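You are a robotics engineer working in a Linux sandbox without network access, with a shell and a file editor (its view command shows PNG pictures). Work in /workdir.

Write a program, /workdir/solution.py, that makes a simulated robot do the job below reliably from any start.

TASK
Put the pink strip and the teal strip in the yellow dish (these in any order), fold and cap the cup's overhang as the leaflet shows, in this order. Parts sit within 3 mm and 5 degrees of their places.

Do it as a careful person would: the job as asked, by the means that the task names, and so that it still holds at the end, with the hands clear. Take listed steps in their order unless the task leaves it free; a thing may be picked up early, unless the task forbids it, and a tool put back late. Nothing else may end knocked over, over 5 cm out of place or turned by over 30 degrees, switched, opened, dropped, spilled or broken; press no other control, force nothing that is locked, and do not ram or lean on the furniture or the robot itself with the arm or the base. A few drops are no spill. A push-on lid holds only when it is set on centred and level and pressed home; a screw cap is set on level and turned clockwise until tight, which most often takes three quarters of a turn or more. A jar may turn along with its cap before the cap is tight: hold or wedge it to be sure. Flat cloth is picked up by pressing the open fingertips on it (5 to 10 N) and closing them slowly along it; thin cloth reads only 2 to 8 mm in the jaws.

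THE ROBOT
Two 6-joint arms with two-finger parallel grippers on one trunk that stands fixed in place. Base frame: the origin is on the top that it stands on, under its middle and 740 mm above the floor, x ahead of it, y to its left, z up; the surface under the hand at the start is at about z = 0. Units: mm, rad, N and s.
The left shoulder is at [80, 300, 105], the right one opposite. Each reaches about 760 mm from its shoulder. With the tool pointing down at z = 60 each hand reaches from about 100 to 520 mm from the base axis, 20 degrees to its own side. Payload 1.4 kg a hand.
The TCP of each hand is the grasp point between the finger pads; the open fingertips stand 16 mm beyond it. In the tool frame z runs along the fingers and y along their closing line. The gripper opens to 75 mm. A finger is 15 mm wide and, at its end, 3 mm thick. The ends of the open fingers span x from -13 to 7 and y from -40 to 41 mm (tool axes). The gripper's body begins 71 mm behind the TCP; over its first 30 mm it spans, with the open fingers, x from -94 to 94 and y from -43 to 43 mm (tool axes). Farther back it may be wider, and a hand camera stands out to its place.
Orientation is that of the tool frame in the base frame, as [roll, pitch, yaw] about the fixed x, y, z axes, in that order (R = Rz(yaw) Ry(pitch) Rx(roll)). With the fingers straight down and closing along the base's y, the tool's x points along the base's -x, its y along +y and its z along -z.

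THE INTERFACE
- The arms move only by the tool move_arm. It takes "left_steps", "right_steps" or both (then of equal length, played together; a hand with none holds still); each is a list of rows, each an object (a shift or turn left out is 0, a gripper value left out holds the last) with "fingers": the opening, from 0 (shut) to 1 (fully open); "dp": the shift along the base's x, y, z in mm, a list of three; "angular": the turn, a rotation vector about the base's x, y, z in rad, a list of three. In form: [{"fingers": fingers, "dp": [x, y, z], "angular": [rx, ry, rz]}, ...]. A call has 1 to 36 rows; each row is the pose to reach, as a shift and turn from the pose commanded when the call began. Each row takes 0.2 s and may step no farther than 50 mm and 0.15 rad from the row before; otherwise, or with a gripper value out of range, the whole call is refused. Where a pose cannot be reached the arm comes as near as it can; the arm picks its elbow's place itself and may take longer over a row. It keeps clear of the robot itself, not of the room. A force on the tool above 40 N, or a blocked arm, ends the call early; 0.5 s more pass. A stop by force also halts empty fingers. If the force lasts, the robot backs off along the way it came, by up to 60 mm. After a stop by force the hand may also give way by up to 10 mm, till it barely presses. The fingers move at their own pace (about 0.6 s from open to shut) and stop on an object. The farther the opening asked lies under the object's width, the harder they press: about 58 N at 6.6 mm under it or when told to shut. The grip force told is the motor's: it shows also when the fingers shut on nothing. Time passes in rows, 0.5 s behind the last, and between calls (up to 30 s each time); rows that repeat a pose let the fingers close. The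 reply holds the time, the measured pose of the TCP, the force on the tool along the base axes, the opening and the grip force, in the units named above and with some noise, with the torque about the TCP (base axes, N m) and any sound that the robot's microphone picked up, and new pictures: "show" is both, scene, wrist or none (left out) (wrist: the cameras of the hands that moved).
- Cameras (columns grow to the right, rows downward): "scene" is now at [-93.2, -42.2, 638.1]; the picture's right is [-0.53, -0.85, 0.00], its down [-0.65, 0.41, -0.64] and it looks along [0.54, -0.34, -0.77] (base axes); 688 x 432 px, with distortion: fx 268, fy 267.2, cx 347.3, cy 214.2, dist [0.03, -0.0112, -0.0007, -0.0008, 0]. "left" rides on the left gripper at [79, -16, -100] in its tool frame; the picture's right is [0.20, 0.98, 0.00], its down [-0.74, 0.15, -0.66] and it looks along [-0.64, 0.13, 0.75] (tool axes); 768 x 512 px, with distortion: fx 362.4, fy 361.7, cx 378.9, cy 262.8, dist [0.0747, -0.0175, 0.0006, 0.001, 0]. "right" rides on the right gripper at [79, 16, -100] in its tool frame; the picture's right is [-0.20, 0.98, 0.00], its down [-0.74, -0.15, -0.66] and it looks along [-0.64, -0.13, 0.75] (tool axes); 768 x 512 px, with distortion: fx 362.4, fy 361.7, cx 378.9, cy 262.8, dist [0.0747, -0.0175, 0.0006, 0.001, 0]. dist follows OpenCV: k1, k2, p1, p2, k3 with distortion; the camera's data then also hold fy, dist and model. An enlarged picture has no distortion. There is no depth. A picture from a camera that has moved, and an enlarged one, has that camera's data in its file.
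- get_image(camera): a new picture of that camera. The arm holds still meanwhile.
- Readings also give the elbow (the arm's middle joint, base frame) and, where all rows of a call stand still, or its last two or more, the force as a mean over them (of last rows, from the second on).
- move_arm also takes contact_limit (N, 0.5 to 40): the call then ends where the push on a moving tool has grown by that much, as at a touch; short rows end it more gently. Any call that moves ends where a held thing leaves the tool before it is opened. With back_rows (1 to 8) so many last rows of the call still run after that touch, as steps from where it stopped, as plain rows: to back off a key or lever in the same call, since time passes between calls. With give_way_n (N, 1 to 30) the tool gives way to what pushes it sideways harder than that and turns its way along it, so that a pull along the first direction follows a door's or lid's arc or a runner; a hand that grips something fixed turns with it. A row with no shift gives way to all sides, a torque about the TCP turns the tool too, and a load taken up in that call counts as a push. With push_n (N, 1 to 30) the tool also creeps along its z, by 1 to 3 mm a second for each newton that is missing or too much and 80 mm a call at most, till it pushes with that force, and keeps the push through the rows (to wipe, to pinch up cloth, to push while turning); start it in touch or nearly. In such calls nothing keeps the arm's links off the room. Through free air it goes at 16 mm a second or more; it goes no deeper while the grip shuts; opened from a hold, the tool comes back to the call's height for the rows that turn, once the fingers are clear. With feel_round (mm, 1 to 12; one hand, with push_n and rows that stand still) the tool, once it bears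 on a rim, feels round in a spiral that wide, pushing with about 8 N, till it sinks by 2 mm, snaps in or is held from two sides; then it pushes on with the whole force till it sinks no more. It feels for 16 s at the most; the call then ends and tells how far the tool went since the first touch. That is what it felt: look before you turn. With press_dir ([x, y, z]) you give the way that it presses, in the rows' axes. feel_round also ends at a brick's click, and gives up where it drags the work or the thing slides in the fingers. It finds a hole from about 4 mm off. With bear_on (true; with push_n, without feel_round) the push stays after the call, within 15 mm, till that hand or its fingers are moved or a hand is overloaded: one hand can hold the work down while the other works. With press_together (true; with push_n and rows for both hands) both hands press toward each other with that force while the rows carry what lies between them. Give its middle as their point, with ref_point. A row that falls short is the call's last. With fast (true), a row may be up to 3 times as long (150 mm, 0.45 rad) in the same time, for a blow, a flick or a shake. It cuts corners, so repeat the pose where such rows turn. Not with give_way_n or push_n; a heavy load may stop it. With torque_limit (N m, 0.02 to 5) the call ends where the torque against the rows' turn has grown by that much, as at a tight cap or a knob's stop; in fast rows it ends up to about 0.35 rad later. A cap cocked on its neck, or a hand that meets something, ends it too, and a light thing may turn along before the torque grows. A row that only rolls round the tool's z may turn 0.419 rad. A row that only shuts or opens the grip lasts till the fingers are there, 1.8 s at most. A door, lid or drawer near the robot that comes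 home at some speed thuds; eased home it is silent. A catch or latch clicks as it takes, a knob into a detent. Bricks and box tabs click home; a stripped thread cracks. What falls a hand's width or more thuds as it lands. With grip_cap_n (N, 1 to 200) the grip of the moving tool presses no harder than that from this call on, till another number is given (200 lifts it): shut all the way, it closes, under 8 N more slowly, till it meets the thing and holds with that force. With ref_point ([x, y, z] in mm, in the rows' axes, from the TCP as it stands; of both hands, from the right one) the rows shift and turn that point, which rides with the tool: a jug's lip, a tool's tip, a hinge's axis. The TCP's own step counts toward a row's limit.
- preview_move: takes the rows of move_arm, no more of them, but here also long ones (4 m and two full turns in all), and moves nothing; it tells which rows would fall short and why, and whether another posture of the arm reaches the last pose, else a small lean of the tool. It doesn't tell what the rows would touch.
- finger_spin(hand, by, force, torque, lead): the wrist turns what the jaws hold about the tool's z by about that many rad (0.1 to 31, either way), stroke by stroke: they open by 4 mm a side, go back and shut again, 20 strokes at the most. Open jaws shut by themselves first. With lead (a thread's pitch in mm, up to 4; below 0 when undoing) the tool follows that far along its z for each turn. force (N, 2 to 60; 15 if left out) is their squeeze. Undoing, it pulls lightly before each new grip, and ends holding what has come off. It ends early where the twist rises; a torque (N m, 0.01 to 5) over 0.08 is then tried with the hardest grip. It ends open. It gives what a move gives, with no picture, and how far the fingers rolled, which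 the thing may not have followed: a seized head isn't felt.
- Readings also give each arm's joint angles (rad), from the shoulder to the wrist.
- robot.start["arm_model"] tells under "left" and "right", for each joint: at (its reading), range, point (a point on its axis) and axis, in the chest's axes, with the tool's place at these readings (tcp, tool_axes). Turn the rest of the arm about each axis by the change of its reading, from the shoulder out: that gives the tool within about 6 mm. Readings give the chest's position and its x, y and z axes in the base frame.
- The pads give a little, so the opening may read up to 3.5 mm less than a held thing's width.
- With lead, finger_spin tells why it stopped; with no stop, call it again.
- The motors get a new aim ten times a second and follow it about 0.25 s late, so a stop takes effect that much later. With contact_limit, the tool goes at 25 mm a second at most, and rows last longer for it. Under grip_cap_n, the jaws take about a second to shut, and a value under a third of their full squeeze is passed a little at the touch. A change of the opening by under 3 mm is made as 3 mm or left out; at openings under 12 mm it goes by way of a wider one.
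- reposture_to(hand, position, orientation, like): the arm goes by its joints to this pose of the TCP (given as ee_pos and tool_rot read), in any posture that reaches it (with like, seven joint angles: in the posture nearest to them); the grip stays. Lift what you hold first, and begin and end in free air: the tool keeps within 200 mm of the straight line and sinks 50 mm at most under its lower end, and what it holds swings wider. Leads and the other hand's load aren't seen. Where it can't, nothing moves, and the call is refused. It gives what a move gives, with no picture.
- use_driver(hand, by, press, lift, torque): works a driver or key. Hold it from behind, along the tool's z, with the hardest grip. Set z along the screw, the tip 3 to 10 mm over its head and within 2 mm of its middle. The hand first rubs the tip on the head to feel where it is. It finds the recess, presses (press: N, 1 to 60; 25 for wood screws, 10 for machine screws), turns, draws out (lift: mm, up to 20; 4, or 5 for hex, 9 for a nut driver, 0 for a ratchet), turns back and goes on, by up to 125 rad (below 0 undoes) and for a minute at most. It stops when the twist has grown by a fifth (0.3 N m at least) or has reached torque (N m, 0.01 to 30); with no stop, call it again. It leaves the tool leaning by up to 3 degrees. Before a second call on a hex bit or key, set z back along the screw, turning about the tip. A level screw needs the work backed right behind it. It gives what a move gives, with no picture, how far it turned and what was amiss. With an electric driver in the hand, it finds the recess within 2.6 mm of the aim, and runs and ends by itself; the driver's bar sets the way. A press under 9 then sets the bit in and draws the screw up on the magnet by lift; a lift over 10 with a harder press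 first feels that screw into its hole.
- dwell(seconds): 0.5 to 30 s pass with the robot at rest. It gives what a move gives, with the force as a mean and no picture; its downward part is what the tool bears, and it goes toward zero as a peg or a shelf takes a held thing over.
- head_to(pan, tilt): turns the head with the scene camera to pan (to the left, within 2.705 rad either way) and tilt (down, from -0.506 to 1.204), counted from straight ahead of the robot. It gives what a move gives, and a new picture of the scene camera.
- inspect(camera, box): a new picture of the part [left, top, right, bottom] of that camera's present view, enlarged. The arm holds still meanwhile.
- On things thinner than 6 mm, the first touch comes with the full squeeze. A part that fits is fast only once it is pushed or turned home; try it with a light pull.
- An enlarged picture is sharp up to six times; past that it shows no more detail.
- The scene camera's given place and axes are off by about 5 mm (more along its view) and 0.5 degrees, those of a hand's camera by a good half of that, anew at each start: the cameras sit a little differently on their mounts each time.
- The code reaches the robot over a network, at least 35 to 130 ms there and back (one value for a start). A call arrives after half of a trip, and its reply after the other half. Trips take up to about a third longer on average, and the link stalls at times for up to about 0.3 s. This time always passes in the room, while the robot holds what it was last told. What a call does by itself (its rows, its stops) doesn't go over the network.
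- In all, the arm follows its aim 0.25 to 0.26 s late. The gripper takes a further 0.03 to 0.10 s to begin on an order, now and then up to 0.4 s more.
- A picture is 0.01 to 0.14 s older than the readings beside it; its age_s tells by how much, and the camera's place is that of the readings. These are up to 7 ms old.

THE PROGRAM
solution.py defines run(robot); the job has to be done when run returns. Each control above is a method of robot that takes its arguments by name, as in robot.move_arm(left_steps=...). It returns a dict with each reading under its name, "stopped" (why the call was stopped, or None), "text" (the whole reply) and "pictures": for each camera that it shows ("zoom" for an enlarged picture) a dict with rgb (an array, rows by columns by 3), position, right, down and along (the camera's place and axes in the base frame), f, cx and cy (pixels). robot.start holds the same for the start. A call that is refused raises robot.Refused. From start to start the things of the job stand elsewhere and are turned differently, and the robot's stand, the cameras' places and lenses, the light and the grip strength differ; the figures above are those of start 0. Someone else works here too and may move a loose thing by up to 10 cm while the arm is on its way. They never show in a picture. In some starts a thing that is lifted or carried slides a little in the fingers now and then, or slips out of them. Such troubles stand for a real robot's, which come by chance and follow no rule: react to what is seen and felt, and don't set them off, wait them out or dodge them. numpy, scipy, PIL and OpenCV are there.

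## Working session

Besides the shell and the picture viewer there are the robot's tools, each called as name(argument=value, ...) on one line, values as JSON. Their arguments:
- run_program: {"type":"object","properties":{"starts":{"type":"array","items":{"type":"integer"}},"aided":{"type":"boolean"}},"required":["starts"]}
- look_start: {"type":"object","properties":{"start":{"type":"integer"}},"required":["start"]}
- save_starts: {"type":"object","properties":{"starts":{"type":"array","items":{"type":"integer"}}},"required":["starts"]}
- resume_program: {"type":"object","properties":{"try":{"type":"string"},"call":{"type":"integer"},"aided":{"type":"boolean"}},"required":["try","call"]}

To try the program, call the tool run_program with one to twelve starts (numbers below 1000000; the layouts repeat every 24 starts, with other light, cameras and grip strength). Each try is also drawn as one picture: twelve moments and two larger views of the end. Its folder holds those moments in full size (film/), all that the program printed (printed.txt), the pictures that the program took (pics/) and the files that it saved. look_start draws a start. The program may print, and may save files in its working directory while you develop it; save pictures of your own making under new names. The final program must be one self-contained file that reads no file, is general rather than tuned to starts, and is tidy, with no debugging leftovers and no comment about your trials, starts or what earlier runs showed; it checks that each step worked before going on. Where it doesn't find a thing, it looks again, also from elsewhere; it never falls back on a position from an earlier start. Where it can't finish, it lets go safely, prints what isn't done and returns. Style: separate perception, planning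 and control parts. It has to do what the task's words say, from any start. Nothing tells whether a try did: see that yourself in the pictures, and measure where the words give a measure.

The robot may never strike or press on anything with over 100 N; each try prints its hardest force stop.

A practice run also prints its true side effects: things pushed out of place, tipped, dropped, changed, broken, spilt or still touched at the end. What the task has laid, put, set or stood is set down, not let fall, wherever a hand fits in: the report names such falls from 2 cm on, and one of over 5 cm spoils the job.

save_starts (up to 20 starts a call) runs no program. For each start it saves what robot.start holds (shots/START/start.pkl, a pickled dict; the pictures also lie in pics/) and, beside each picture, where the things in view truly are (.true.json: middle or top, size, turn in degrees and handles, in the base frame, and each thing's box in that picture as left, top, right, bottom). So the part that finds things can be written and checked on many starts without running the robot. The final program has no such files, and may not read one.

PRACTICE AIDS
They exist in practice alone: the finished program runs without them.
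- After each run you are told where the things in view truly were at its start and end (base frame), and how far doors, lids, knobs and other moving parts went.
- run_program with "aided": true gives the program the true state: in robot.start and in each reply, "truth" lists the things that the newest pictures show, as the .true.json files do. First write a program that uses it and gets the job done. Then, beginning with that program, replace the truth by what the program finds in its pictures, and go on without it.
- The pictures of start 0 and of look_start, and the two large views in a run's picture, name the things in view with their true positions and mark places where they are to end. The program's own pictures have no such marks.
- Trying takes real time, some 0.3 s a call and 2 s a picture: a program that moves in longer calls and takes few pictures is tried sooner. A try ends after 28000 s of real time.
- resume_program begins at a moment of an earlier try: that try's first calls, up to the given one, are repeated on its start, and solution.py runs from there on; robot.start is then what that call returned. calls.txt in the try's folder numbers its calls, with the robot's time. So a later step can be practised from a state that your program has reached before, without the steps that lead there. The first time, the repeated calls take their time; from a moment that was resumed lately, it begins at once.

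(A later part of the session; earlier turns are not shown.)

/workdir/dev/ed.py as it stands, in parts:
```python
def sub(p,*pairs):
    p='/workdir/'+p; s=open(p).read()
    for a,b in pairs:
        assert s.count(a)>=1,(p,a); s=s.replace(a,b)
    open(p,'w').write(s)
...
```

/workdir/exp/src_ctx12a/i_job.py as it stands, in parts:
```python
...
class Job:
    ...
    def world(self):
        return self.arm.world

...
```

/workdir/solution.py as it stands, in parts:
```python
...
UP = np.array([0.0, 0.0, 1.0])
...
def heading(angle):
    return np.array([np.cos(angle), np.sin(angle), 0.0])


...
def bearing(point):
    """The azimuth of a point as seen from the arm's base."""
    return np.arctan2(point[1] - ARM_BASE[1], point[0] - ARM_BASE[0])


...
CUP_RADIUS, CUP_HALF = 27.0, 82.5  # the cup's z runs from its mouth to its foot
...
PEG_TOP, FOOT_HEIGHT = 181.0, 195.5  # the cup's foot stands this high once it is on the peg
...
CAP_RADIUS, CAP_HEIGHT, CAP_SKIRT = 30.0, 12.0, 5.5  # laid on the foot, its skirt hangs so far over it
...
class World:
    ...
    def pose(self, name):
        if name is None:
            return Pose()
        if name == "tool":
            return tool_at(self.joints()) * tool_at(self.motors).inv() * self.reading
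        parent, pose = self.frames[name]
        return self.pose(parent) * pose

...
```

```bash
cd /workdir && cat src/g_plan.py
```

```text
# ================================================================ planning: reach, clearance, routes

# In the tool frame, from the camera to the free part of its picture: with empty fingers, and past a held cup.
SIGHT, SIGHT_PAST_CUP = unit([[-0.42, -0.07, 0.9], [-0.42, 0.33, 0.85]])
HEIGHTS = {"peg": 195.0, "rest": 105.0, "dish": 45.0}
FREE = 1000.0  # an allowance for what the fingers are meant to touch


def short_of(wanted, values, softness=0.7):
    """By how much values fall short of what is wanted, with a rounded onset."""
    return np.logaddexp(0, (wanted - values) / softness) * softness


def strains(q):
    """They grow from 0 to 1 as joints come near their stops, and as the elbow straightens."""
    return short_of(1, np.minimum(q - JOINT_LOW, JOINT_HIGH - q) / [0.2, 0.2, 0.4, 0.15, 0.2, 0.25], 0.1)


class Space:
    """Where the arm can go, for one belief about the world and one opening of the fingers."""

    def __init__(self, world, opening):
        self.world = world
        self.fingers = finger_spheres(opening)
        held, tool = world.riders("tool"), world.pose("tool").inv()
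        for name in held:
            spheres = LOAD_SPHERES[name]
            self.fingers = np.vstack([self.fingers, np.c_[(tool * world.pose(name))(spheres[:, :3]), spheres[:, 3]]])
        poses = {name: world.pose(name) for name in world.things() if name not in held}
        self.solids = [(name, solid) for name, pose in poses.items() for solid in solids_of(name, pose)]
        self.solids += [("table", Solid(Pose(), (-2000, -2000, -500), (2000, 2000, 0))),
                        ("trunk", cylinder(Pose(), 60, 0, 110)), ("mast", cylinder(Pose(), 40, 0, 800))]
        if "dish" in poses and "board" not in poses:
            self.solids.append(("board", cylinder(Pose(poses["dish"].p * [1, 1, 0]), 205, 0, BOARD_TOP)))
        # The arm keeps to its own side of the table, and above all that it has not found yet.
        left = max([pose.p[1] + 60 for pose in poses.values()] + [-10])
        self.solids.append(("left", Solid(Pose((0, left, 0), axis_turn(0, -0.3)), (-2000, 0, -500), (2000, 900, 2000))))
        unseen = [height for name, height in HEIGHTS.items() if name not in poses or name in world.doubted]
        if unseen:
            self.solids.append(("unseen", Solid(Pose(), (140, -2000, 0), (2000, 2000, max(unseen)))))

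    def joints(self, tool):
        """The joint angles for this tool pose, or None where the motors cannot take them."""
        q = joints_for(tool)
        if q is not None:
            motors = q - self.world.error(q)
            if np.all(motors >= JOINT_LOW) and np.all(motors <= JOINT_HIGH):
                return q
        return None

    def gaps(self, q, allow=()):
        """The gaps between the arm and each solid. To those of the fingers and their load, allow adds by name."""
        upper, fore, wrist, tool = link_frames(q)
        groups = ((fore, FOREARM_SPHERES), (wrist, WRIST_SPHERES), (tool, PALM_SPHERES), (tool, self.fingers))
        points = np.vstack([frame(spheres[:, :3]) for frame, spheres in groups])
        radii = np.concatenate([spheres[:, 3] for _, spheres in groups])
        hand, fingers = len(FOREARM_SPHERES) + len(WRIST_SPHERES), len(points) - len(self.fingers)
        own = (cylinder(Pose(ARM_BASE), 55, 0, 145), cylinder(upper, 42, 0, UPPER_ARM[2]))
        least = [(solid.distance(points[hand:]) - radii[hand:]).min() for solid in own]
        for name, solid in self.solids:
            gaps = solid.distance(points) - radii
            gaps[fingers:] += dict(allow).get(name, 0)
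            least.append(gaps.min())
        return np.array(least)

    def clearance(self, q, allow=()):
        return self.gaps(q, allow).min()

    def feasible(self, options, margin, allow=()):
        """Of options (cost, tool poses, anything else), those that are in reach and clear, the cheapest first."""
        reached = []
        for option in options:
            joints = list(itertools.takewhile(lambda q: q is not None, map(self.joints, option[1])))
            if len(joints) == len(option[1]):
                cost = option[0] + max((strains(q - self.world.error(q)) ** 2).sum() for q in joints)
                reached.append((cost + 0.05 * np.linalg.norm(joints[0] - self.world.joints()), joints, option))
        for _, joints, option in sorted(reached, key=lambda entry: entry[0]):
            if all(self.clearance(q, allow) > margin for q in joints):
                yield option

    def best(self, seeds, faults, margin, allow=()):
        """The clear tool pose with the least faults, searched from seeds of joint angles; None if none is clear."""
        def all_faults(q):
            return np.r_[faults(tool_at(q)), 4 * strains(q - error), 3 * short_of(margin, self.gaps(q, allow))]

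        error = self.world.error(seeds[0])
        low, high = JOINT_LOW + error + 0.02, JOINT_HIGH + error - 0.02
        fits = [least_squares(all_faults, q, bounds=(low, high), diff_step=1e-4, ftol=1e-3, max_nfev=50)
                for q in np.clip(seeds, low, high)]
        clear = [fit for fit in fits if self.clearance(fit.x, allow) > margin - 1.5]
        return tool_at(min(clear, key=lambda fit: fit.cost).x) if clear else None

    def route(self, goal, margin=22.0):
        """Joint angles that lead from here to the goal with clearance; None if no way is found."""
        start = self.world.joints()
        ends = [(tool_at(q).p, self.gaps(q) - 1) for q in (start, goal)]

        def free(a, b):
            shift, turn = tool_at(a).gap(tool_at(b))
            count = 2 + int(shift / 15 + turn / 0.1)
            for t in (np.arange(1, count + 1) * 0.618) % 1:
                q = a + t * (b - a)
                needed = np.min([gaps + 0.25 * np.linalg.norm(tool_at(q).p - p) for p, gaps in ends], axis=0)
                if np.any(self.gaps(q) < np.minimum(needed, margin)):
                    return False
            return True

        if free(start, goal):
            return [start, goal]
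        random, routes = np.random.default_rng(0), []
        for scale in np.linspace(0.1, 0.8, 1500):
            shares = np.sort(random.random(random.integers(1, 3)))
            detour = scale * (random.normal(size=6) * [0.5, 0.5, 0.5, 0.8, 0.5, 0.5] + [0, -0.6, 0, 0, 0, 0])
            vias = [start + share * (goal - start) + detour for share in shares]
            if all(self.joints(tool_at(q)) is not None for q in vias):
                routes.append([start, *vias, goal])
        weights = np.array([2, 2, 1.5, 1, 1, 0.5])
        routes.sort(key=lambda route: np.linalg.norm(np.diff(route, axis=0) * weights, axis=1).sum())
        return next((route for route in routes if all(free(a, b) for a, b in zip(route, route[1:]))), None)

    def viewpoints(self, target, distance):
        """Tool poses from which the camera looks down on a point, the best first."""
        here, options = self.world.joints(), []
        sight = SIGHT_PAST_CUP if "cup" in self.world.riders("tool") else SIGHT
        for turn, lean, roll in itertools.product(degrees(-60, 60, 30), degrees(-15, 60, 15), degrees(-100, 100, 25)):
            axes = tool_axes(bearing(target) + turn, lean, roll)
            slant = np.arccos(-(axes @ sight)[2])
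            for share in (1, 0.8, 1.25) if slant < 65 * DEG else ():
                pose = placing(CAMERA_AT + share * distance * sight, target, axes)
                options.append((slant + 2 * abs(share - 1) + 0.1 * abs(roll - here[5]), [pose]))
        for _, (pose,) in self.feasible(options, 25):
            line = np.linspace(pose(CAMERA_AT), target, 24)[:-6]
            if all(solid.distance(line).min() > 20 for name, solid in self.solids if name in ("peg", "cup")):
                yield pose


# ================================================================ planning: grasps and placements

STRIP_OPENING, CAP_OPENING = 22.0, 72.0
CAP_FORCES = (17, 22, 28)
CAP_RANGE = 672  # so far from the arm's base the fingers can take the cap
CUP_WAY = np.linspace(PEG_TOP + CUP_HALF + 25, CUP_ON_PEG - 20, 9)  # heights on the way down
CAP_WAY = (FOOT_HEIGHT + 20, FOOT_HEIGHT - CAP_HEIGHT)


def backed(pose, distance):
    """A tool pose drawn back along its fingers."""
    return pose * Pose((0, 0, -distance))


def raised(pose, height):
    """A tool pose lifted from the shoulder alone, which takes no more reach."""
    swing = axis_turn(2, bearing(pose(-HAND)))
    shoulder = Pose(ARM_BASE + swing @ SHOULDER, swing)
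    return shoulder.nudged([0, 0, 0, 0, -height / np.linalg.norm(pose.p - ARM_BASE), 0]) * shoulder.inv() * pose


def overhead(world):
    """A pose straight over the tool with the hand and its load higher than the peg; None if there is none."""
    blind, tool = world.copy(), world.pose("tool")
    blind.forget("peg")
    side = heading(bearing(tool.p) - np.pi / 2)
    options = [(height / 100 + dip, [Pose(tool.p + height * UP, rot(dip * side) @ tool.R)])
               for height, dip in itertools.product(range(0, 360, 20), degrees(0, 75, 15))]
    return next((pose for _, (pose,) in Space(blind, world.opening).feasible(options, 25)), None)


def strip_in_dish(world, name, tool):
    """For the points of a held strip, with the tool at this pose: their gaps to the dish's walls and to its floor."""
    points = (world.pose("dish").inv() * tool * world.frames[name][1])(STRIP_SHAPES[name].spine)
    return (DISH_HALF - np.abs(points[:, :2])).ravel(), points[:, 2] - DISH_FLOOR - STRIP_WIDTH / 2


def strip_place(space, name, near=None):
    """The tool's pose that has a held strip low and well inside the dish; None if there is none."""
    def faults(tool):
        walls, floor = strip_in_dish(space.world, name, tool)
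        return np.r_[0.4 * floor[2:].mean(), 4 * short_of(1, floor), 0.2 * short_of(30, walls), 2 * short_of(14, walls)]

    swing = bearing(space.world.pose("dish").p)
    seeds = [joints_for(near)] if near else corners([swing], [0.9], [0.9], (0.4, 0.9), (1.0, 1.6, 2.2), (-1.1, 0, 1.1))
    tool = space.best(seeds, faults, 4, {"board": 4})
    walls, floor = strip_in_dish(space.world, name, tool or Pose())
    return tool if walls.min() > 9 and floor.mean() < 40 else None


def strip_holds(space, name):
    """Grasps of a strip's tail, in the strip's frame, that lie square on its faces."""
    strip, options = space.world.pose(name), []
    for flip, swing, tip in itertools.product((0, np.pi), degrees(-70, 70, 5), degrees(-4, 4, 4)):
        axes = axis_turn(0, tip) @ axis_turn(1, np.pi + swing) @ axis_turn(2, flip)
        grasp = placing(np.array([-1.0, 0, 9]), (0, 0, 11.5), axes)
        tool = strip * grasp
        options.append((0.5 * swing ** 2 + 8 * abs(tip), [backed(tool, 35), tool, tool.shifted(30 * UP)], grasp))
    return (grasp for _, _, grasp in space.feasible(options, 8, {name: FREE, "cup": 6}))


def over_peg(world, hold, turn, height):
    """The tool's pose when a thing, held at the pose hold, stands upright in line with the peg at this height."""
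    peg = world.pose("peg").p
    facing = hold.R.T @ UP
    spin = bearing(peg) + turn - np.arctan2(facing[1], facing[0])
    return Pose(peg + height * UP, axis_turn(2, spin)) * hold.inv()


def turn_at_peg(space, hold, heights):
    """The direction from which a thing, held at the pose hold, can be brought over the peg at all these heights."""
    options = [(abs(turn), [over_peg(space.world, hold, turn, height) for height in heights], turn)
               for turn in degrees(-40, 40, 10)]
    allow = {"peg": FREE, "cup": FREE, "cap": FREE, "table": 40, "board": 40}
    return next((turn for _, _, turn in space.feasible(options, 8, allow)), None)


def peg_views(space, turn):
    """Poses near the peg with the held cup rolled aside, so that the camera sees past it."""
    q = joints_for(over_peg(space.world, space.world.frames["cup"][1], turn, PEG_TOP + 55))
    options = []
    for roll, dip, back in itertools.product(degrees(-75, 75, 150), degrees(0, 20, 10), (20, 45, 70)):
        tool = tool_at(q + [0, 0, 0, 0, 0, roll])
        tool = Pose(tool.p - back * heading(q[0]), rot(dip * heading(q[0] + np.pi / 2)) @ tool.R)
        options.append((back / 100 - dip, [tool]))
    return (pose for _, (pose,) in space.feasible(options, 20))


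def cup_holds(space):
    """Grasps round the cup, in its frame, with which it can also be set on the peg.

    They lie near its foot if it has to draw the cap nearer.
    """
    cup, options = space.world.pose("cup"), []
    top = cup.R.T @ UP
    middle = np.array([0, 0, 22]) if cap_spare_reach(space.world) > 15 else 60 * UP + 4 * top
    for lean, around, z in itertools.product(degrees(0, 25, 5), degrees(-20, 20, 5), (0, 6, -6)):
        axes = axis_turn(2, np.arctan2(top[1], top[0]) + around) @ axis_turn(1, -np.pi / 2 - lean) @ axis_turn(2, np.pi)
        grasp = Pose(middle + z * UP, axes)
        tool = cup * grasp
        cost = abs(lean - 15 * DEG) + 2 * abs(around) + abs(z) / 50
        options.append((cost, [backed(tool, 55), tool, tool.shifted(30 * UP)], grasp))
    for _, _, grasp in space.feasible(options, 8, {"cup": FREE, "rest": 5}):
        if turn_at_peg(space, grasp.inv(), CUP_WAY) is not None:
            yield grasp


# The fingertip's way over a tab: distance from the cup's axis, and height over its foot.
TAB_STROKE = np.array([(38, 22), (38, 9), (26, 9), (18, 7), (16, 3), (16, -4), (16, -4), (16, -4), (16, 22)])
TAB_SHIFTS = ((0, 0), (-3, -2), (3, -2), (-5, -3), (5, -3), (0, -4))  # of the press, in each round over standing tabs
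TIP_LEAD = 2.5  # the leaning fingertips bear on a tab so far ahead of their lowest corner


def tab_stroke(cup, angle, axes, shift=(0, 0)):
    """Tool poses that push one tab over and press it flat with the closed fingertips."""
    way = TAB_STROKE + (TAB_STROKE < (20, 5)) * shift
    points = cup([out * heading(angle) + (CUP_HALF + height) * UP for out, height in way])
    return [placing(FINGERTIP, point - TIP_LEAD * heading(bearing(cup.p)), axes) for point in points]


def folding_axes(space):
    """The most upright tool axes with which all tabs are in reach."""
    cup, options = space.world.pose("cup"), []
    for lean in degrees(30, 60, 2.5):
        axes = tool_axes(bearing(cup.p), lean)
        options.append((lean, [tab_stroke(cup, angle, axes)[0].shifted(10 * UP) for angle in TAB_ANGLES], axes))
    return next((axes for _, _, axes in space.feasible(options, 3)), None)


def cup_views(space):
    """Poses, higher than the cup on its peg, from which the camera sees its side."""
    foot = space.world.pose("cup")(CUP_HALF * UP)
    options = [(order, [Pose(foot + 55 * UP - back * heading(bearing(foot)), tool_axes(bearing(foot), lean))])
               for order, back in enumerate((70, 130, 10)) for lean in degrees(45, 55, 10)]
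    return (pose for _, (pose,) in space.feasible(options, 8))


def cap_seated(world):
    """Whether the cap lies over the cup's foot, centred and level."""
    cap = world.pose("cup").inv() * world.pose("cap")
    off_centre, too_high = np.linalg.norm(cap.p[:2]), cap.p[2] - (CUP_HALF - CAP_SKIRT)
    return off_centre < 5 and abs(too_high) < 4.5 and cap.R[2, 2] > np.cos(7 * DEG)


def cap_press(space):
    """The most upright tool pose with the closed fingertips on the middle of the cap, from which it can press hard."""
    top, options = space.world.pose("cap")(CAP_HEIGHT * UP), []
    for lean in degrees(25, 60, 2.5):
        tool = placing(FINGERTIP, top, tool_axes(bearing(top), lean))
        q = joints_for(tool)
        if q is not None and space.joints(tool_at(bearing_down(q, max(CAP_FORCES)))) is not None:
            options.append((lean, [tool.shifted(25 * UP), tool]))
    return next((tool for _, (_, tool) in space.feasible(options, 3, {"cap": FREE, "cup": FREE})), None)


def cap_holds(space):
    """Grasps across the cap, in its frame, with which it can also be set on the cup."""
    cap, options = space.world.pose("cap"), []
    level = Pose(cap.p, turn_onto(UP, cap.R[:, 2]))
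    for turn, lean in itertools.product(degrees(-50, 50, 10), degrees(20, 60, 2)):
        tool = level * placing(FINGERTIP, (0, 0, 1.5), tool_axes(bearing(cap.p) + turn, lean))
        if joints_for(tool) is not None:
            options.append((abs(turn) / 2 + abs(lean - 44 * DEG), [raised(tool, 30), tool], cap.inv() * tool))
    for _, _, grasp in space.feasible(options, 2, {"cap": FREE, "board": 9, "table": 2}):
        if turn_at_peg(space, grasp.inv(), (CAP_WAY[0] + 20, CAP_WAY[1])) is not None:
            yield grasp


def cap_spare_reach(world):
    return CAP_RANGE - np.linalg.norm((world.pose("cap").p - ARM_BASE)[:2])


def cap_shift(world):
    """The shift that brings the cap into reach, clear of the dish and of the board's edge; None if it needs none."""
    cap, spare = world.pose("cap").p, cap_spare_reach(world)
    board = Solid(world.pose("board"), (*-BOARD_HALF, -500), (*BOARD_HALF, 500))
    dish = Solid(world.pose("dish"), (*-DISH_HALF, -500), (*DISH_HALF, 500))
    beside = board.distance(cap[None])[0]
    if spare > 0 and not 25 < beside < 45:
        return None
    turns = degrees(-30, 30, 5)
    shifts = np.array([min(spare - 25, -35) / np.cos(turn) * heading(bearing(cap) + turn) for turn in turns])
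    room = board.distance(cap + shifts) - 20 if beside > 20 else -board.distance(cap + shifts)
    return shifts[np.argmin(short_of(35, room) + 2 * short_of(55, dish.distance(cap + shifts)) + 10 * np.abs(turns))]


def rake_way(space, shift, deeper):
    """Tool poses that lower the held cup's mouth behind the cap and draw it along by a shift, or None."""
    cap, hold, options = space.world.pose("cap").p, space.world.frames["cup"][1], []
    facing, pull = hold.R.T @ UP, unit(shift)
    on_board = space.world.pose("board").inv()([cap, cap - (CAP_RADIUS + 18) * pull])
    beside, behind = (np.abs(on_board[:, :2]) - BOARD_HALF).max(axis=1)
    # Coming from outside the board, the rim must not catch its edge.
    level = 0 if beside > 20 else BOARD_TOP + 4 * (behind > -6)
    # The cup stands, and tilts, on the near point of its rim.
    upright = Pose((CUP_RADIUS, 0, CUP_HALF), axis_turn(2, -np.arctan2(facing[1], facing[0])))
    for turn, tilt, gap in itertools.product(degrees(-10, 10, 5), degrees(0, 35, 5), (18, 13, 8)):
        ahead = bearing(cap) + turn
        mouth = np.r_[cap[:2], level - deeper] - (CAP_RADIUS + CUP_RADIUS + gap) * pull
        rim = Pose(mouth - CUP_RADIUS * heading(ahead), axis_turn(2, ahead) @ axis_turn(1, -tilt))
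        tool = rim * upright * hold.inv()
        if joints_for(tool) is not None:
            end = tool.shifted(shift + gap * pull)
            way = [raised(tool, 45), tool, end, raised(end.shifted(-10 * pull), 45)]
            options.append((2 * abs(turn) + tilt - gap / 20, way))
    return next((way for _, way in space.feasible(options, 8, dict.fromkeys(("cap", "board", "table"), FREE))), None)
```

```bash
cd /workdir && cat src/i_job.py
```

```text
# ================================================================ the job

# Spots of the table to look at: range and bearing (degrees) from the arm's base.
SEARCH_SPOTS = ((450, 20), (230, 25), (680, 10), (700, 22), (330, 15), (580, 0), (200, 50), (520, 30), (760, 5))
TRIES = 4


class Job:
    def __init__(self, robot):
        self.arm = Arm(robot)
        self.white = white_of(robot.start["pictures"]["right"], self.world.pose("camera"))
        self.picture = Picture(robot.start["pictures"]["right"], self.white)
        self.seen, self.missed = set(), set()  # what the last picture showed, and what it should have shown

    @property
    def world(self):
        return self.arm.world

    # ---- looking

    def look(self, wanted=None):
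        """Take a picture into the belief, and tell the things that it showed."""
        self.picture = Picture(self.arm.shoot(), self.white)
        self.arm.world, self.seen, self.missed = observed(self.world, self.picture, wanted)
        return self.seen

    def go(self, pose, opening=None):
        """Travel to a pose, setting the fingers on the way."""
        for _ in range(3):
            if self.arm.travel(pose, Space(self.world, max(self.world.opening, opening or 0)), opening):
                return True
        return False

    def view(self, target, distance, wanted=None):
        """Look at a point from about this distance."""
        for pose in itertools.islice(Space(self.world, self.world.opening).viewpoints(target, distance), 3):
            if self.go(pose):
                return self.look(wanted)
        return set()

    def search(self, name):
        """Look over the table till a thing shows, and straight at any patch of its colour that may be a part of it."""
        spots = [ARM_BASE + reach * heading(angle * DEG) for reach, angle in SEARCH_SPOTS]
        if name in self.world.frames:
            spots.insert(0, self.world.pose(name)(MIDDLES[name]))
        for distance, spot in itertools.product((440, 330), spots):
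            if name in self.view(spot, distance, name):
                return
            glimpses = searched(self.world, self.picture, name)
            if glimpses and name in self.view(glimpses[0](MIDDLES[name]), distance, name):
                return
        raise GiveUp(f"the {name} is nowhere to be seen")

    def examine(self, name, distance):
        """Make sure from nearby where a thing is."""
        for attempt in range(TRIES):
            if name in self.view(self.world.pose(name)(MIDDLES[name]), distance + 25 * attempt, name):
                return
            self.search(name)
        raise GiveUp(f"the {name} cannot be made out from nearby")

    def check_peg(self):
        """Before crossing the table, rise above the peg and find it afresh: it may have been moved into the way."""
        above = overhead(self.world)
        if above is not None and self.go(above):
            self.world.doubted = ("peg",)
        try:
            self.search("peg")
        finally:
            self.world.doubted = ()

    def check_cup(self):
        """Make sure where the cup stands on its peg, and learn how its print looks in the light there."""
        views = cup_views(Space(self.world, self.world.opening))
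        if not any(self.go(pose) and "cup" in self.look("cup") for pose in views):
            raise GiveUp("the cup is not to be seen on its peg")
        remember_print(self.world, self.picture, afresh=True)

    def learn_print(self):
        """With the cup's pose known, learn its print afresh, unless the last picture bore it out."""
        if "cup" not in self.seen:
            remember_print(self.world, self.picture, afresh=True)

    def survey(self):
        """Find how the camera sits on the hand, rise straight up, and find the things."""
        self.arm.world = observed(with_fingertips(self.world, self.picture), self.picture)[0]
        start, space = self.arm.tool, Space(self.world, FULL_OPENING)
        for height in np.linspace(start.p[2], 290, 4)[1:]:
            poses = [Pose([*start.p[:2], height], tool_axes(0, lean)) for lean in degrees(0, 80, 5)]
            self.arm.slide([next(pose for pose in poses if space.joints(pose) is not None)], step=25)
        self.picture = Picture(self.arm.shoot(), self.white)
        self.arm.world = observed(with_fingertips(self.world, self.picture), self.picture)[0]
        self.arm.grip(STRIP_OPENING)
        for reach, angle in SEARCH_SPOTS[:3]:
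            self.view(ARM_BASE + reach * heading(angle * DEG), 440)
        for name in ("peg", "rest", "dish", "cap"):
            if name not in self.world.frames:
                self.search(name)

    # ---- taking things

    def reach(self, name, grasp, opening, standoffs):
        """Bring the open fingers to a grasp (in a thing's frame), looking again at each standoff on the way in."""
        def goal(standoff):
            return backed(self.world.pose(name) * grasp, standoff)

        if not self.go(goal(standoffs[0]), opening):
            return False
        for standoff in (*standoffs, 0, 0, 0):
            expected = goal(0)
            guides = set(self.world.chain(name)[:2])
            firm = guides - set(STRIPS)  # glare may wash out a strip's colour
            if not self.look(name) & guides or self.missed & firm or expected.gap(goal(0))[0] > 20:
                break
            if self.arm.tool.gap(goal(0))[0] < 2.2:
                return True
            if not self.arm.settle(goal(standoff), 3 if standoff else 1.5, step=6):
                break
        else:
            return True
        self.back_off(standoffs[0])
        return False

    def back_off(self, distance):
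        """Draw the hand back along its fingers, or else upward."""
        space, tool = Space(self.world, self.world.opening), self.arm.tool
        poses = (backed(tool, distance), backed(tool, distance / 2).shifted(distance / 2 * UP), raised(tool, distance))
        self.arm.slide([next((pose for pose in poses if space.joints(pose) is not None), poses[-1])])

    def take(self, name, grasp, opening, standoffs, squeeze):
        """Grasp a thing. If the fingers miss it, open them and draw back."""
        if grasp is None or not self.reach(name, grasp, opening, standoffs):
            return False
        if not self.arm.seize(name, grasp.p, squeeze):
            self.arm.grip(opening)
            self.back_off(standoffs[0])
        return self.arm.load is not None

    def move(self, name, pick, put):
        """Pick a thing up and put it in its place, trying each again where it fails."""
        for _ in range(3 * TRIES):
            try:
                if (self.arm.load or pick(name)) and put(name):
                    return
            except Dropped:
                self.recover(name)
                if name in STRIPS and self.shows_in_dish(name):
                    return
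        raise GiveUp(f"the {name} could not be put in its place")

    def recover(self, name):
        """Find out where a thing went that slipped from the fingers."""
        below = self.world.pose(name).p * [1, 1, 0]
        self.arm.release(FULL_OPENING)
        self.world.forget(name)
        if name == "cap":
            self.world.place(name, None, Pose(below + BOARD_TOP * UP), FIRST_SPREAD[name])
        elif name == "cup":
            self.world.place(name, "rest", CUP_ON_REST, spread((0.5, 0.5, 8), (0.3, 0.3, 15)))
            self.examine("rest", 270)
            if name not in self.seen:
                raise GiveUp("the cup slipped from the fingers and is not back on its rest")

    def withdraw(self):
        """Put back what the hand may still hold, and take the hand well away from all things."""
        with contextlib.suppress(Dropped, self.arm.robot.Refused):
            if self.arm.load and self.go(raised(self.arm.source, 40)):
                self.arm.slide([self.arm.source], contact_limit=10)
                self.world.rehang(self.arm.load, None, spread(5, 5))
                self.arm.release(min(self.world.opening + 20, FULL_OPENING))
                self.back_off(50)
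            if "peg" in self.world.frames:
                self.view(self.world.pose("peg")(PEG_TOP * UP), 320)

    # ---- the strips

    def pick_strip(self, name):
        if name not in self.world.frames:
            raise GiveUp(f"the {name} strip is lost")
        self.check_peg()
        self.examine("rest", 270)
        self.learn_print()
        grasp = next(strip_holds(Space(self.world, STRIP_OPENING), name), None)
        if not self.take(name, grasp, STRIP_OPENING, (35, 14), 200):
            return False
        self.arm.slide([self.arm.tool.shifted(30 * UP)], step=8)
        self.look()
        return True

    def put_strip(self, name):
        self.check_peg()
        self.examine("dish", 330)
        expected, place = self.world.pose("dish"), strip_place(Space(self.world, 14), name)
        if place is None or not self.go(raised(place, 45)):
            return False
        self.look()
        place = strip_place(Space(self.world, 14), name, place)
        if "dish" in self.missed or expected.gap(self.world.pose("dish"))[0] > 25 or place is None:
            return False
        if not (self.arm.slide([raised(place, 40)]) and self.arm.settle(place, 3, step=6)):
            self.arm.slide([raised(place, 45)])
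            return False
        self.arm.release(14)
        self.world.forget(name)
        self.arm.slide([raised(place, 70)])
        return self.shows_in_dish(name)

    def shows_in_dish(self, name):
        for along, distance in ((0, 300), (-50, 260), (50, 260), (0, 380)):
            seen = self.view(self.world.pose("dish")((along, 0, 0)), distance, "dish")
            if "dish" in seen and lies_in_dish(self.world, self.picture, name):
                return True
        return False

    # ---- the cup

    def pick_cup(self, name):
        for distance in (400, 460, 340):
            if "board" not in self.world.frames and cap_spare_reach(self.world) < 15:
                self.view(self.world.pose("cap").p, distance, "board")
        self.check_peg()
        self.examine("rest", 270)
        self.learn_print()
        away = 5 * self.world.pose("cup").R[:, 2]
        if not self.take(name, next(cup_holds(Space(self.world, FULL_OPENING)), None), FULL_OPENING, (55, 25), 200):
            return False
        self.arm.slide([self.arm.tool.shifted(35 * UP + away)], step=8)
        self.look()
        return True

    def rake_cap(self):
        """Where the cap lies too far for the fingers, draw it nearer with the mouth of the held cup."""
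        self.check_peg()
        for deeper in (1, 3, 5, 7):
            self.examine("cap", 280)
            shift = cap_shift(self.world)
            way = None if shift is None else rake_way(Space(self.world, self.world.opening), shift, deeper)
            if way is None:
                return
            if self.go(way[0]):
                self.arm.settle(way[0])
                self.arm.slide(way[1:], step=5)
                self.world.place("cap", None, self.world.pose("cap").shifted(shift), spread((15, 15, 3), (8, 8, 0)))
                self.world.loosen("dish", FIRST_SPREAD["dish"] / 4)

    def put_cup(self, name):
        if "board" in self.world.frames and cap_spare_reach(self.world) < 15:
            self.rake_cap()
        space = Space(self.world, self.world.opening)
        turn = turn_at_peg(space, self.world.frames[name][1], CUP_WAY)
        if turn is None:
            raise GiveUp("the peg is out of reach")

        def at(height):
            return over_peg(self.world, self.world.frames[name][1], turn, height)

        view = next(peg_views(space, turn), None)
        if view is None or not self.go(view) or "peg" not in self.look("peg"):
            self.examine("peg", 330)
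        if not self.go(at(CUP_WAY[0])):
            return False
        self.look()
        self.arm.settle(at(CUP_WAY[0]))
        self.arm.slide([at(height) for height in CUP_WAY[1:]], contact_limit=10)
        self.look()
        cup = self.world.pose("cup")
        if cup.p[2] > CUP_ON_PEG + 25:
            self.arm.slide([at(height) for height in CUP_WAY[::-1] if height > cup.p[2]])
            return False
        self.arm.release(FULL_OPENING)
        seat = Pose(self.world.pose("peg").p + CUP_ON_PEG * UP, turn_onto(cup.R[:, 2], UP) @ cup.R)
        self.world.place("cup", "peg", self.world.pose("peg").inv() * seat, spread((1.2, 1.2, 0.2), (0.6, 0.6, 2)))
        self.back_off(70)
        self.look()
        self.learn_print()
        return True

    # ---- the tabs

    def fold_tab(self, angle, axes, shift):
        """Push a tab over and press it flat. False if it is not heard to click."""
        clicks = self.arm.sounds.count("click")
        self.arm.slide(tab_stroke(self.world.pose("cup"), angle, axes)[:1])
        self.look()
        if "cup" in self.missed:
            self.check_cup()
            return False
        self.arm.slide(tab_stroke(self.world.pose("cup"), angle, axes, shift), step=4)
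        return self.arm.sounds.count("click") > clicks

    def fold_tabs(self):
        self.arm.sounds, standing = [], [*TAB_ANGLES[::2], *TAB_ANGLES[1::2]]
        for shift in TAB_SHIFTS:
            axes = folding_axes(Space(self.world, 0))
            if axes is None or not self.go(tab_stroke(self.world.pose("cup"), 0, axes)[-1].shifted(15 * UP), 0):
                raise GiveUp("the tabs are out of reach")
            standing = [angle for angle in standing if not self.fold_tab(angle, axes, shift)]
            if self.arm.sounds.count("click") >= len(TAB_ANGLES):
                return
        raise GiveUp("not all tabs are folded")

    # ---- the cap

    def pick_cap(self, name):
        self.examine(name, 240)
        if not self.take(name, next(cap_holds(Space(self.world, CAP_OPENING)), None), CAP_OPENING, (40, 18), 25):
            return False
        self.arm.slide([raised(self.arm.tool, 40)], step=8)
        self.look()
        return True

    def put_cap(self, name):
        turn = turn_at_peg(Space(self.world, self.world.opening), self.world.frames[name][1], CAP_WAY)
        if turn is None:
            raise GiveUp("the cup is out of reach")

        def at(height):
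            aside = (self.world.pose("cup")(CUP_HALF * UP) - self.world.pose("peg").p) * [1, 1, 0]
            return over_peg(self.world, self.world.frames[name][1], turn, FOOT_HEIGHT + height).shifted(aside)

        if not self.go(at(20)):
            return False
        if "cup" not in self.look():
            self.check_cup()
            return False
        for height in (9, 4):
            if not self.arm.settle(at(height), 1.3, step=4):
                return False
            self.look()
        self.arm.sounds = []
        self.arm.slide([at(-CAP_SKIRT - 1)], step=2)
        self.arm.release(FULL_OPENING)
        self.world.rehang(name, "cup", spread((3, 3, 2), (6, 6, 0)))
        self.back_off(50)
        return self.press_cap()

    def press_cap(self):
        """Press the cap home with the closed fingertips, if it lies centred and level. False unless it snaps."""
        for force in CAP_FORCES:
            pose = cap_press(Space(self.world, 0))
            if pose is None or not self.go(pose.shifted(25 * UP), 0):
                break
            if not ("cap" in self.look() and cap_seated(self.world) or "snap" in self.arm.sounds):
                break
            pose = cap_press(Space(self.world, 0)) or pose
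            self.arm.slide([pose.shifted(8 * UP), pose], step=4)
            self.arm.press(pose, force)
            self.arm.slide([pose.shifted(25 * UP)])
            if "snap" in self.arm.sounds:
                return True
        return False


def run(robot):
    job = Job(robot)
    steps = {"finding the things": job.survey,
             "the pink strip into the dish": lambda: job.move("pink", job.pick_strip, job.put_strip),
             "the teal strip into the dish": lambda: job.move("teal", job.pick_strip, job.put_strip),
             "the cup onto the peg": lambda: job.move("cup", job.pick_cup, job.put_cup),
             "folding the tabs": job.fold_tabs,
             "the cap onto the cup": lambda: job.move("cap", job.pick_cap, job.put_cap)}
    try:
        for label in list(steps):
            steps[label]()
            del steps[label]
    except (GiveUp, robot.Refused) as reason:
        print(f"Stopped: {reason}. Not done: {'; '.join(steps)}.")
    job.withdraw()
```

```bash
cd /workdir && export PYTHONPATH=$PYTHONPATH:dev && python - <<'E'
from ed import sub
sub('src/g_plan.py',
 ("CAP_WAY = (FOOT_HEIGHT + 20, FOOT_HEIGHT - CAP_HEIGHT)\n",
  "CAP_WAY = (FOOT_HEIGHT + 20, FOOT_HEIGHT - CAP_HEIGHT)\nCAP_LEAD = 1.2  # the leaning hand aims so far short, as the cap's near rim catches more easily than its far one\n"))
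sub('src/i_job.py',
 ("""            aside = (self.world.pose("cup")(CUP_HALF * UP) - self.world.pose("peg").p) * [1, 1, 0]
""",
  """            foot = self.world.pose("cup")(CUP_HALF * UP)
            aside = (foot - self.world.pose("peg").p) * [1, 1, 0] - CAP_LEAD * heading(bearing(foot))
"""))
E
./build.sh && md5sum solution.py && python -c "import ast;ast.parse(open('solution.py').read())" && awk 'length>120' solution.py | wc -l && wc -l solution.py && python -m pyflakes solution.py; cp -r src exp/src_ctx13a
```

```text
4b4a06b494837de3f2a572df983acf3f  solution.py
0
1884 solution.py
python3.13: No module named pyflakes
```

```bash
cd /workdir && export PYTHONPATH=$PYTHONPATH:dev && python - <<'E'
from ed import sub
sub('src/g_plan.py',
 ("CAP_LEAD = 1.2  # the leaning hand aims so far short, as the cap's near rim catches more easily than its far one\n",
  "CAP_SHORT = 1.2  # the cap is aimed so far short of the cup's axis, since beyond it it cocks more easily\n"))
sub('src/i_job.py', ("CAP_LEAD", "CAP_SHORT"))
E
./build.sh && md5sum solution.py && python -c "import ast;ast.parse(open('solution.py').read())" && awk 'length>120' solution.py | wc -l && grep -n "CAP_SHORT\|CAP_LEAD" solution.py; rm -rf exp/src_ctx13a; cp -r src exp/src_ctx13a
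```

```text
09798891f34d1af36ef89728a28fc534  solution.py
0
1165:CAP_SHORT = 1.2  # the cap is aimed so far short of the cup's axis, since beyond it it cocks more easily
1834:            aside = (foot - self.world.pose("peg").p) * [1, 1, 0] - CAP_SHORT * heading(bearing(foot))
```

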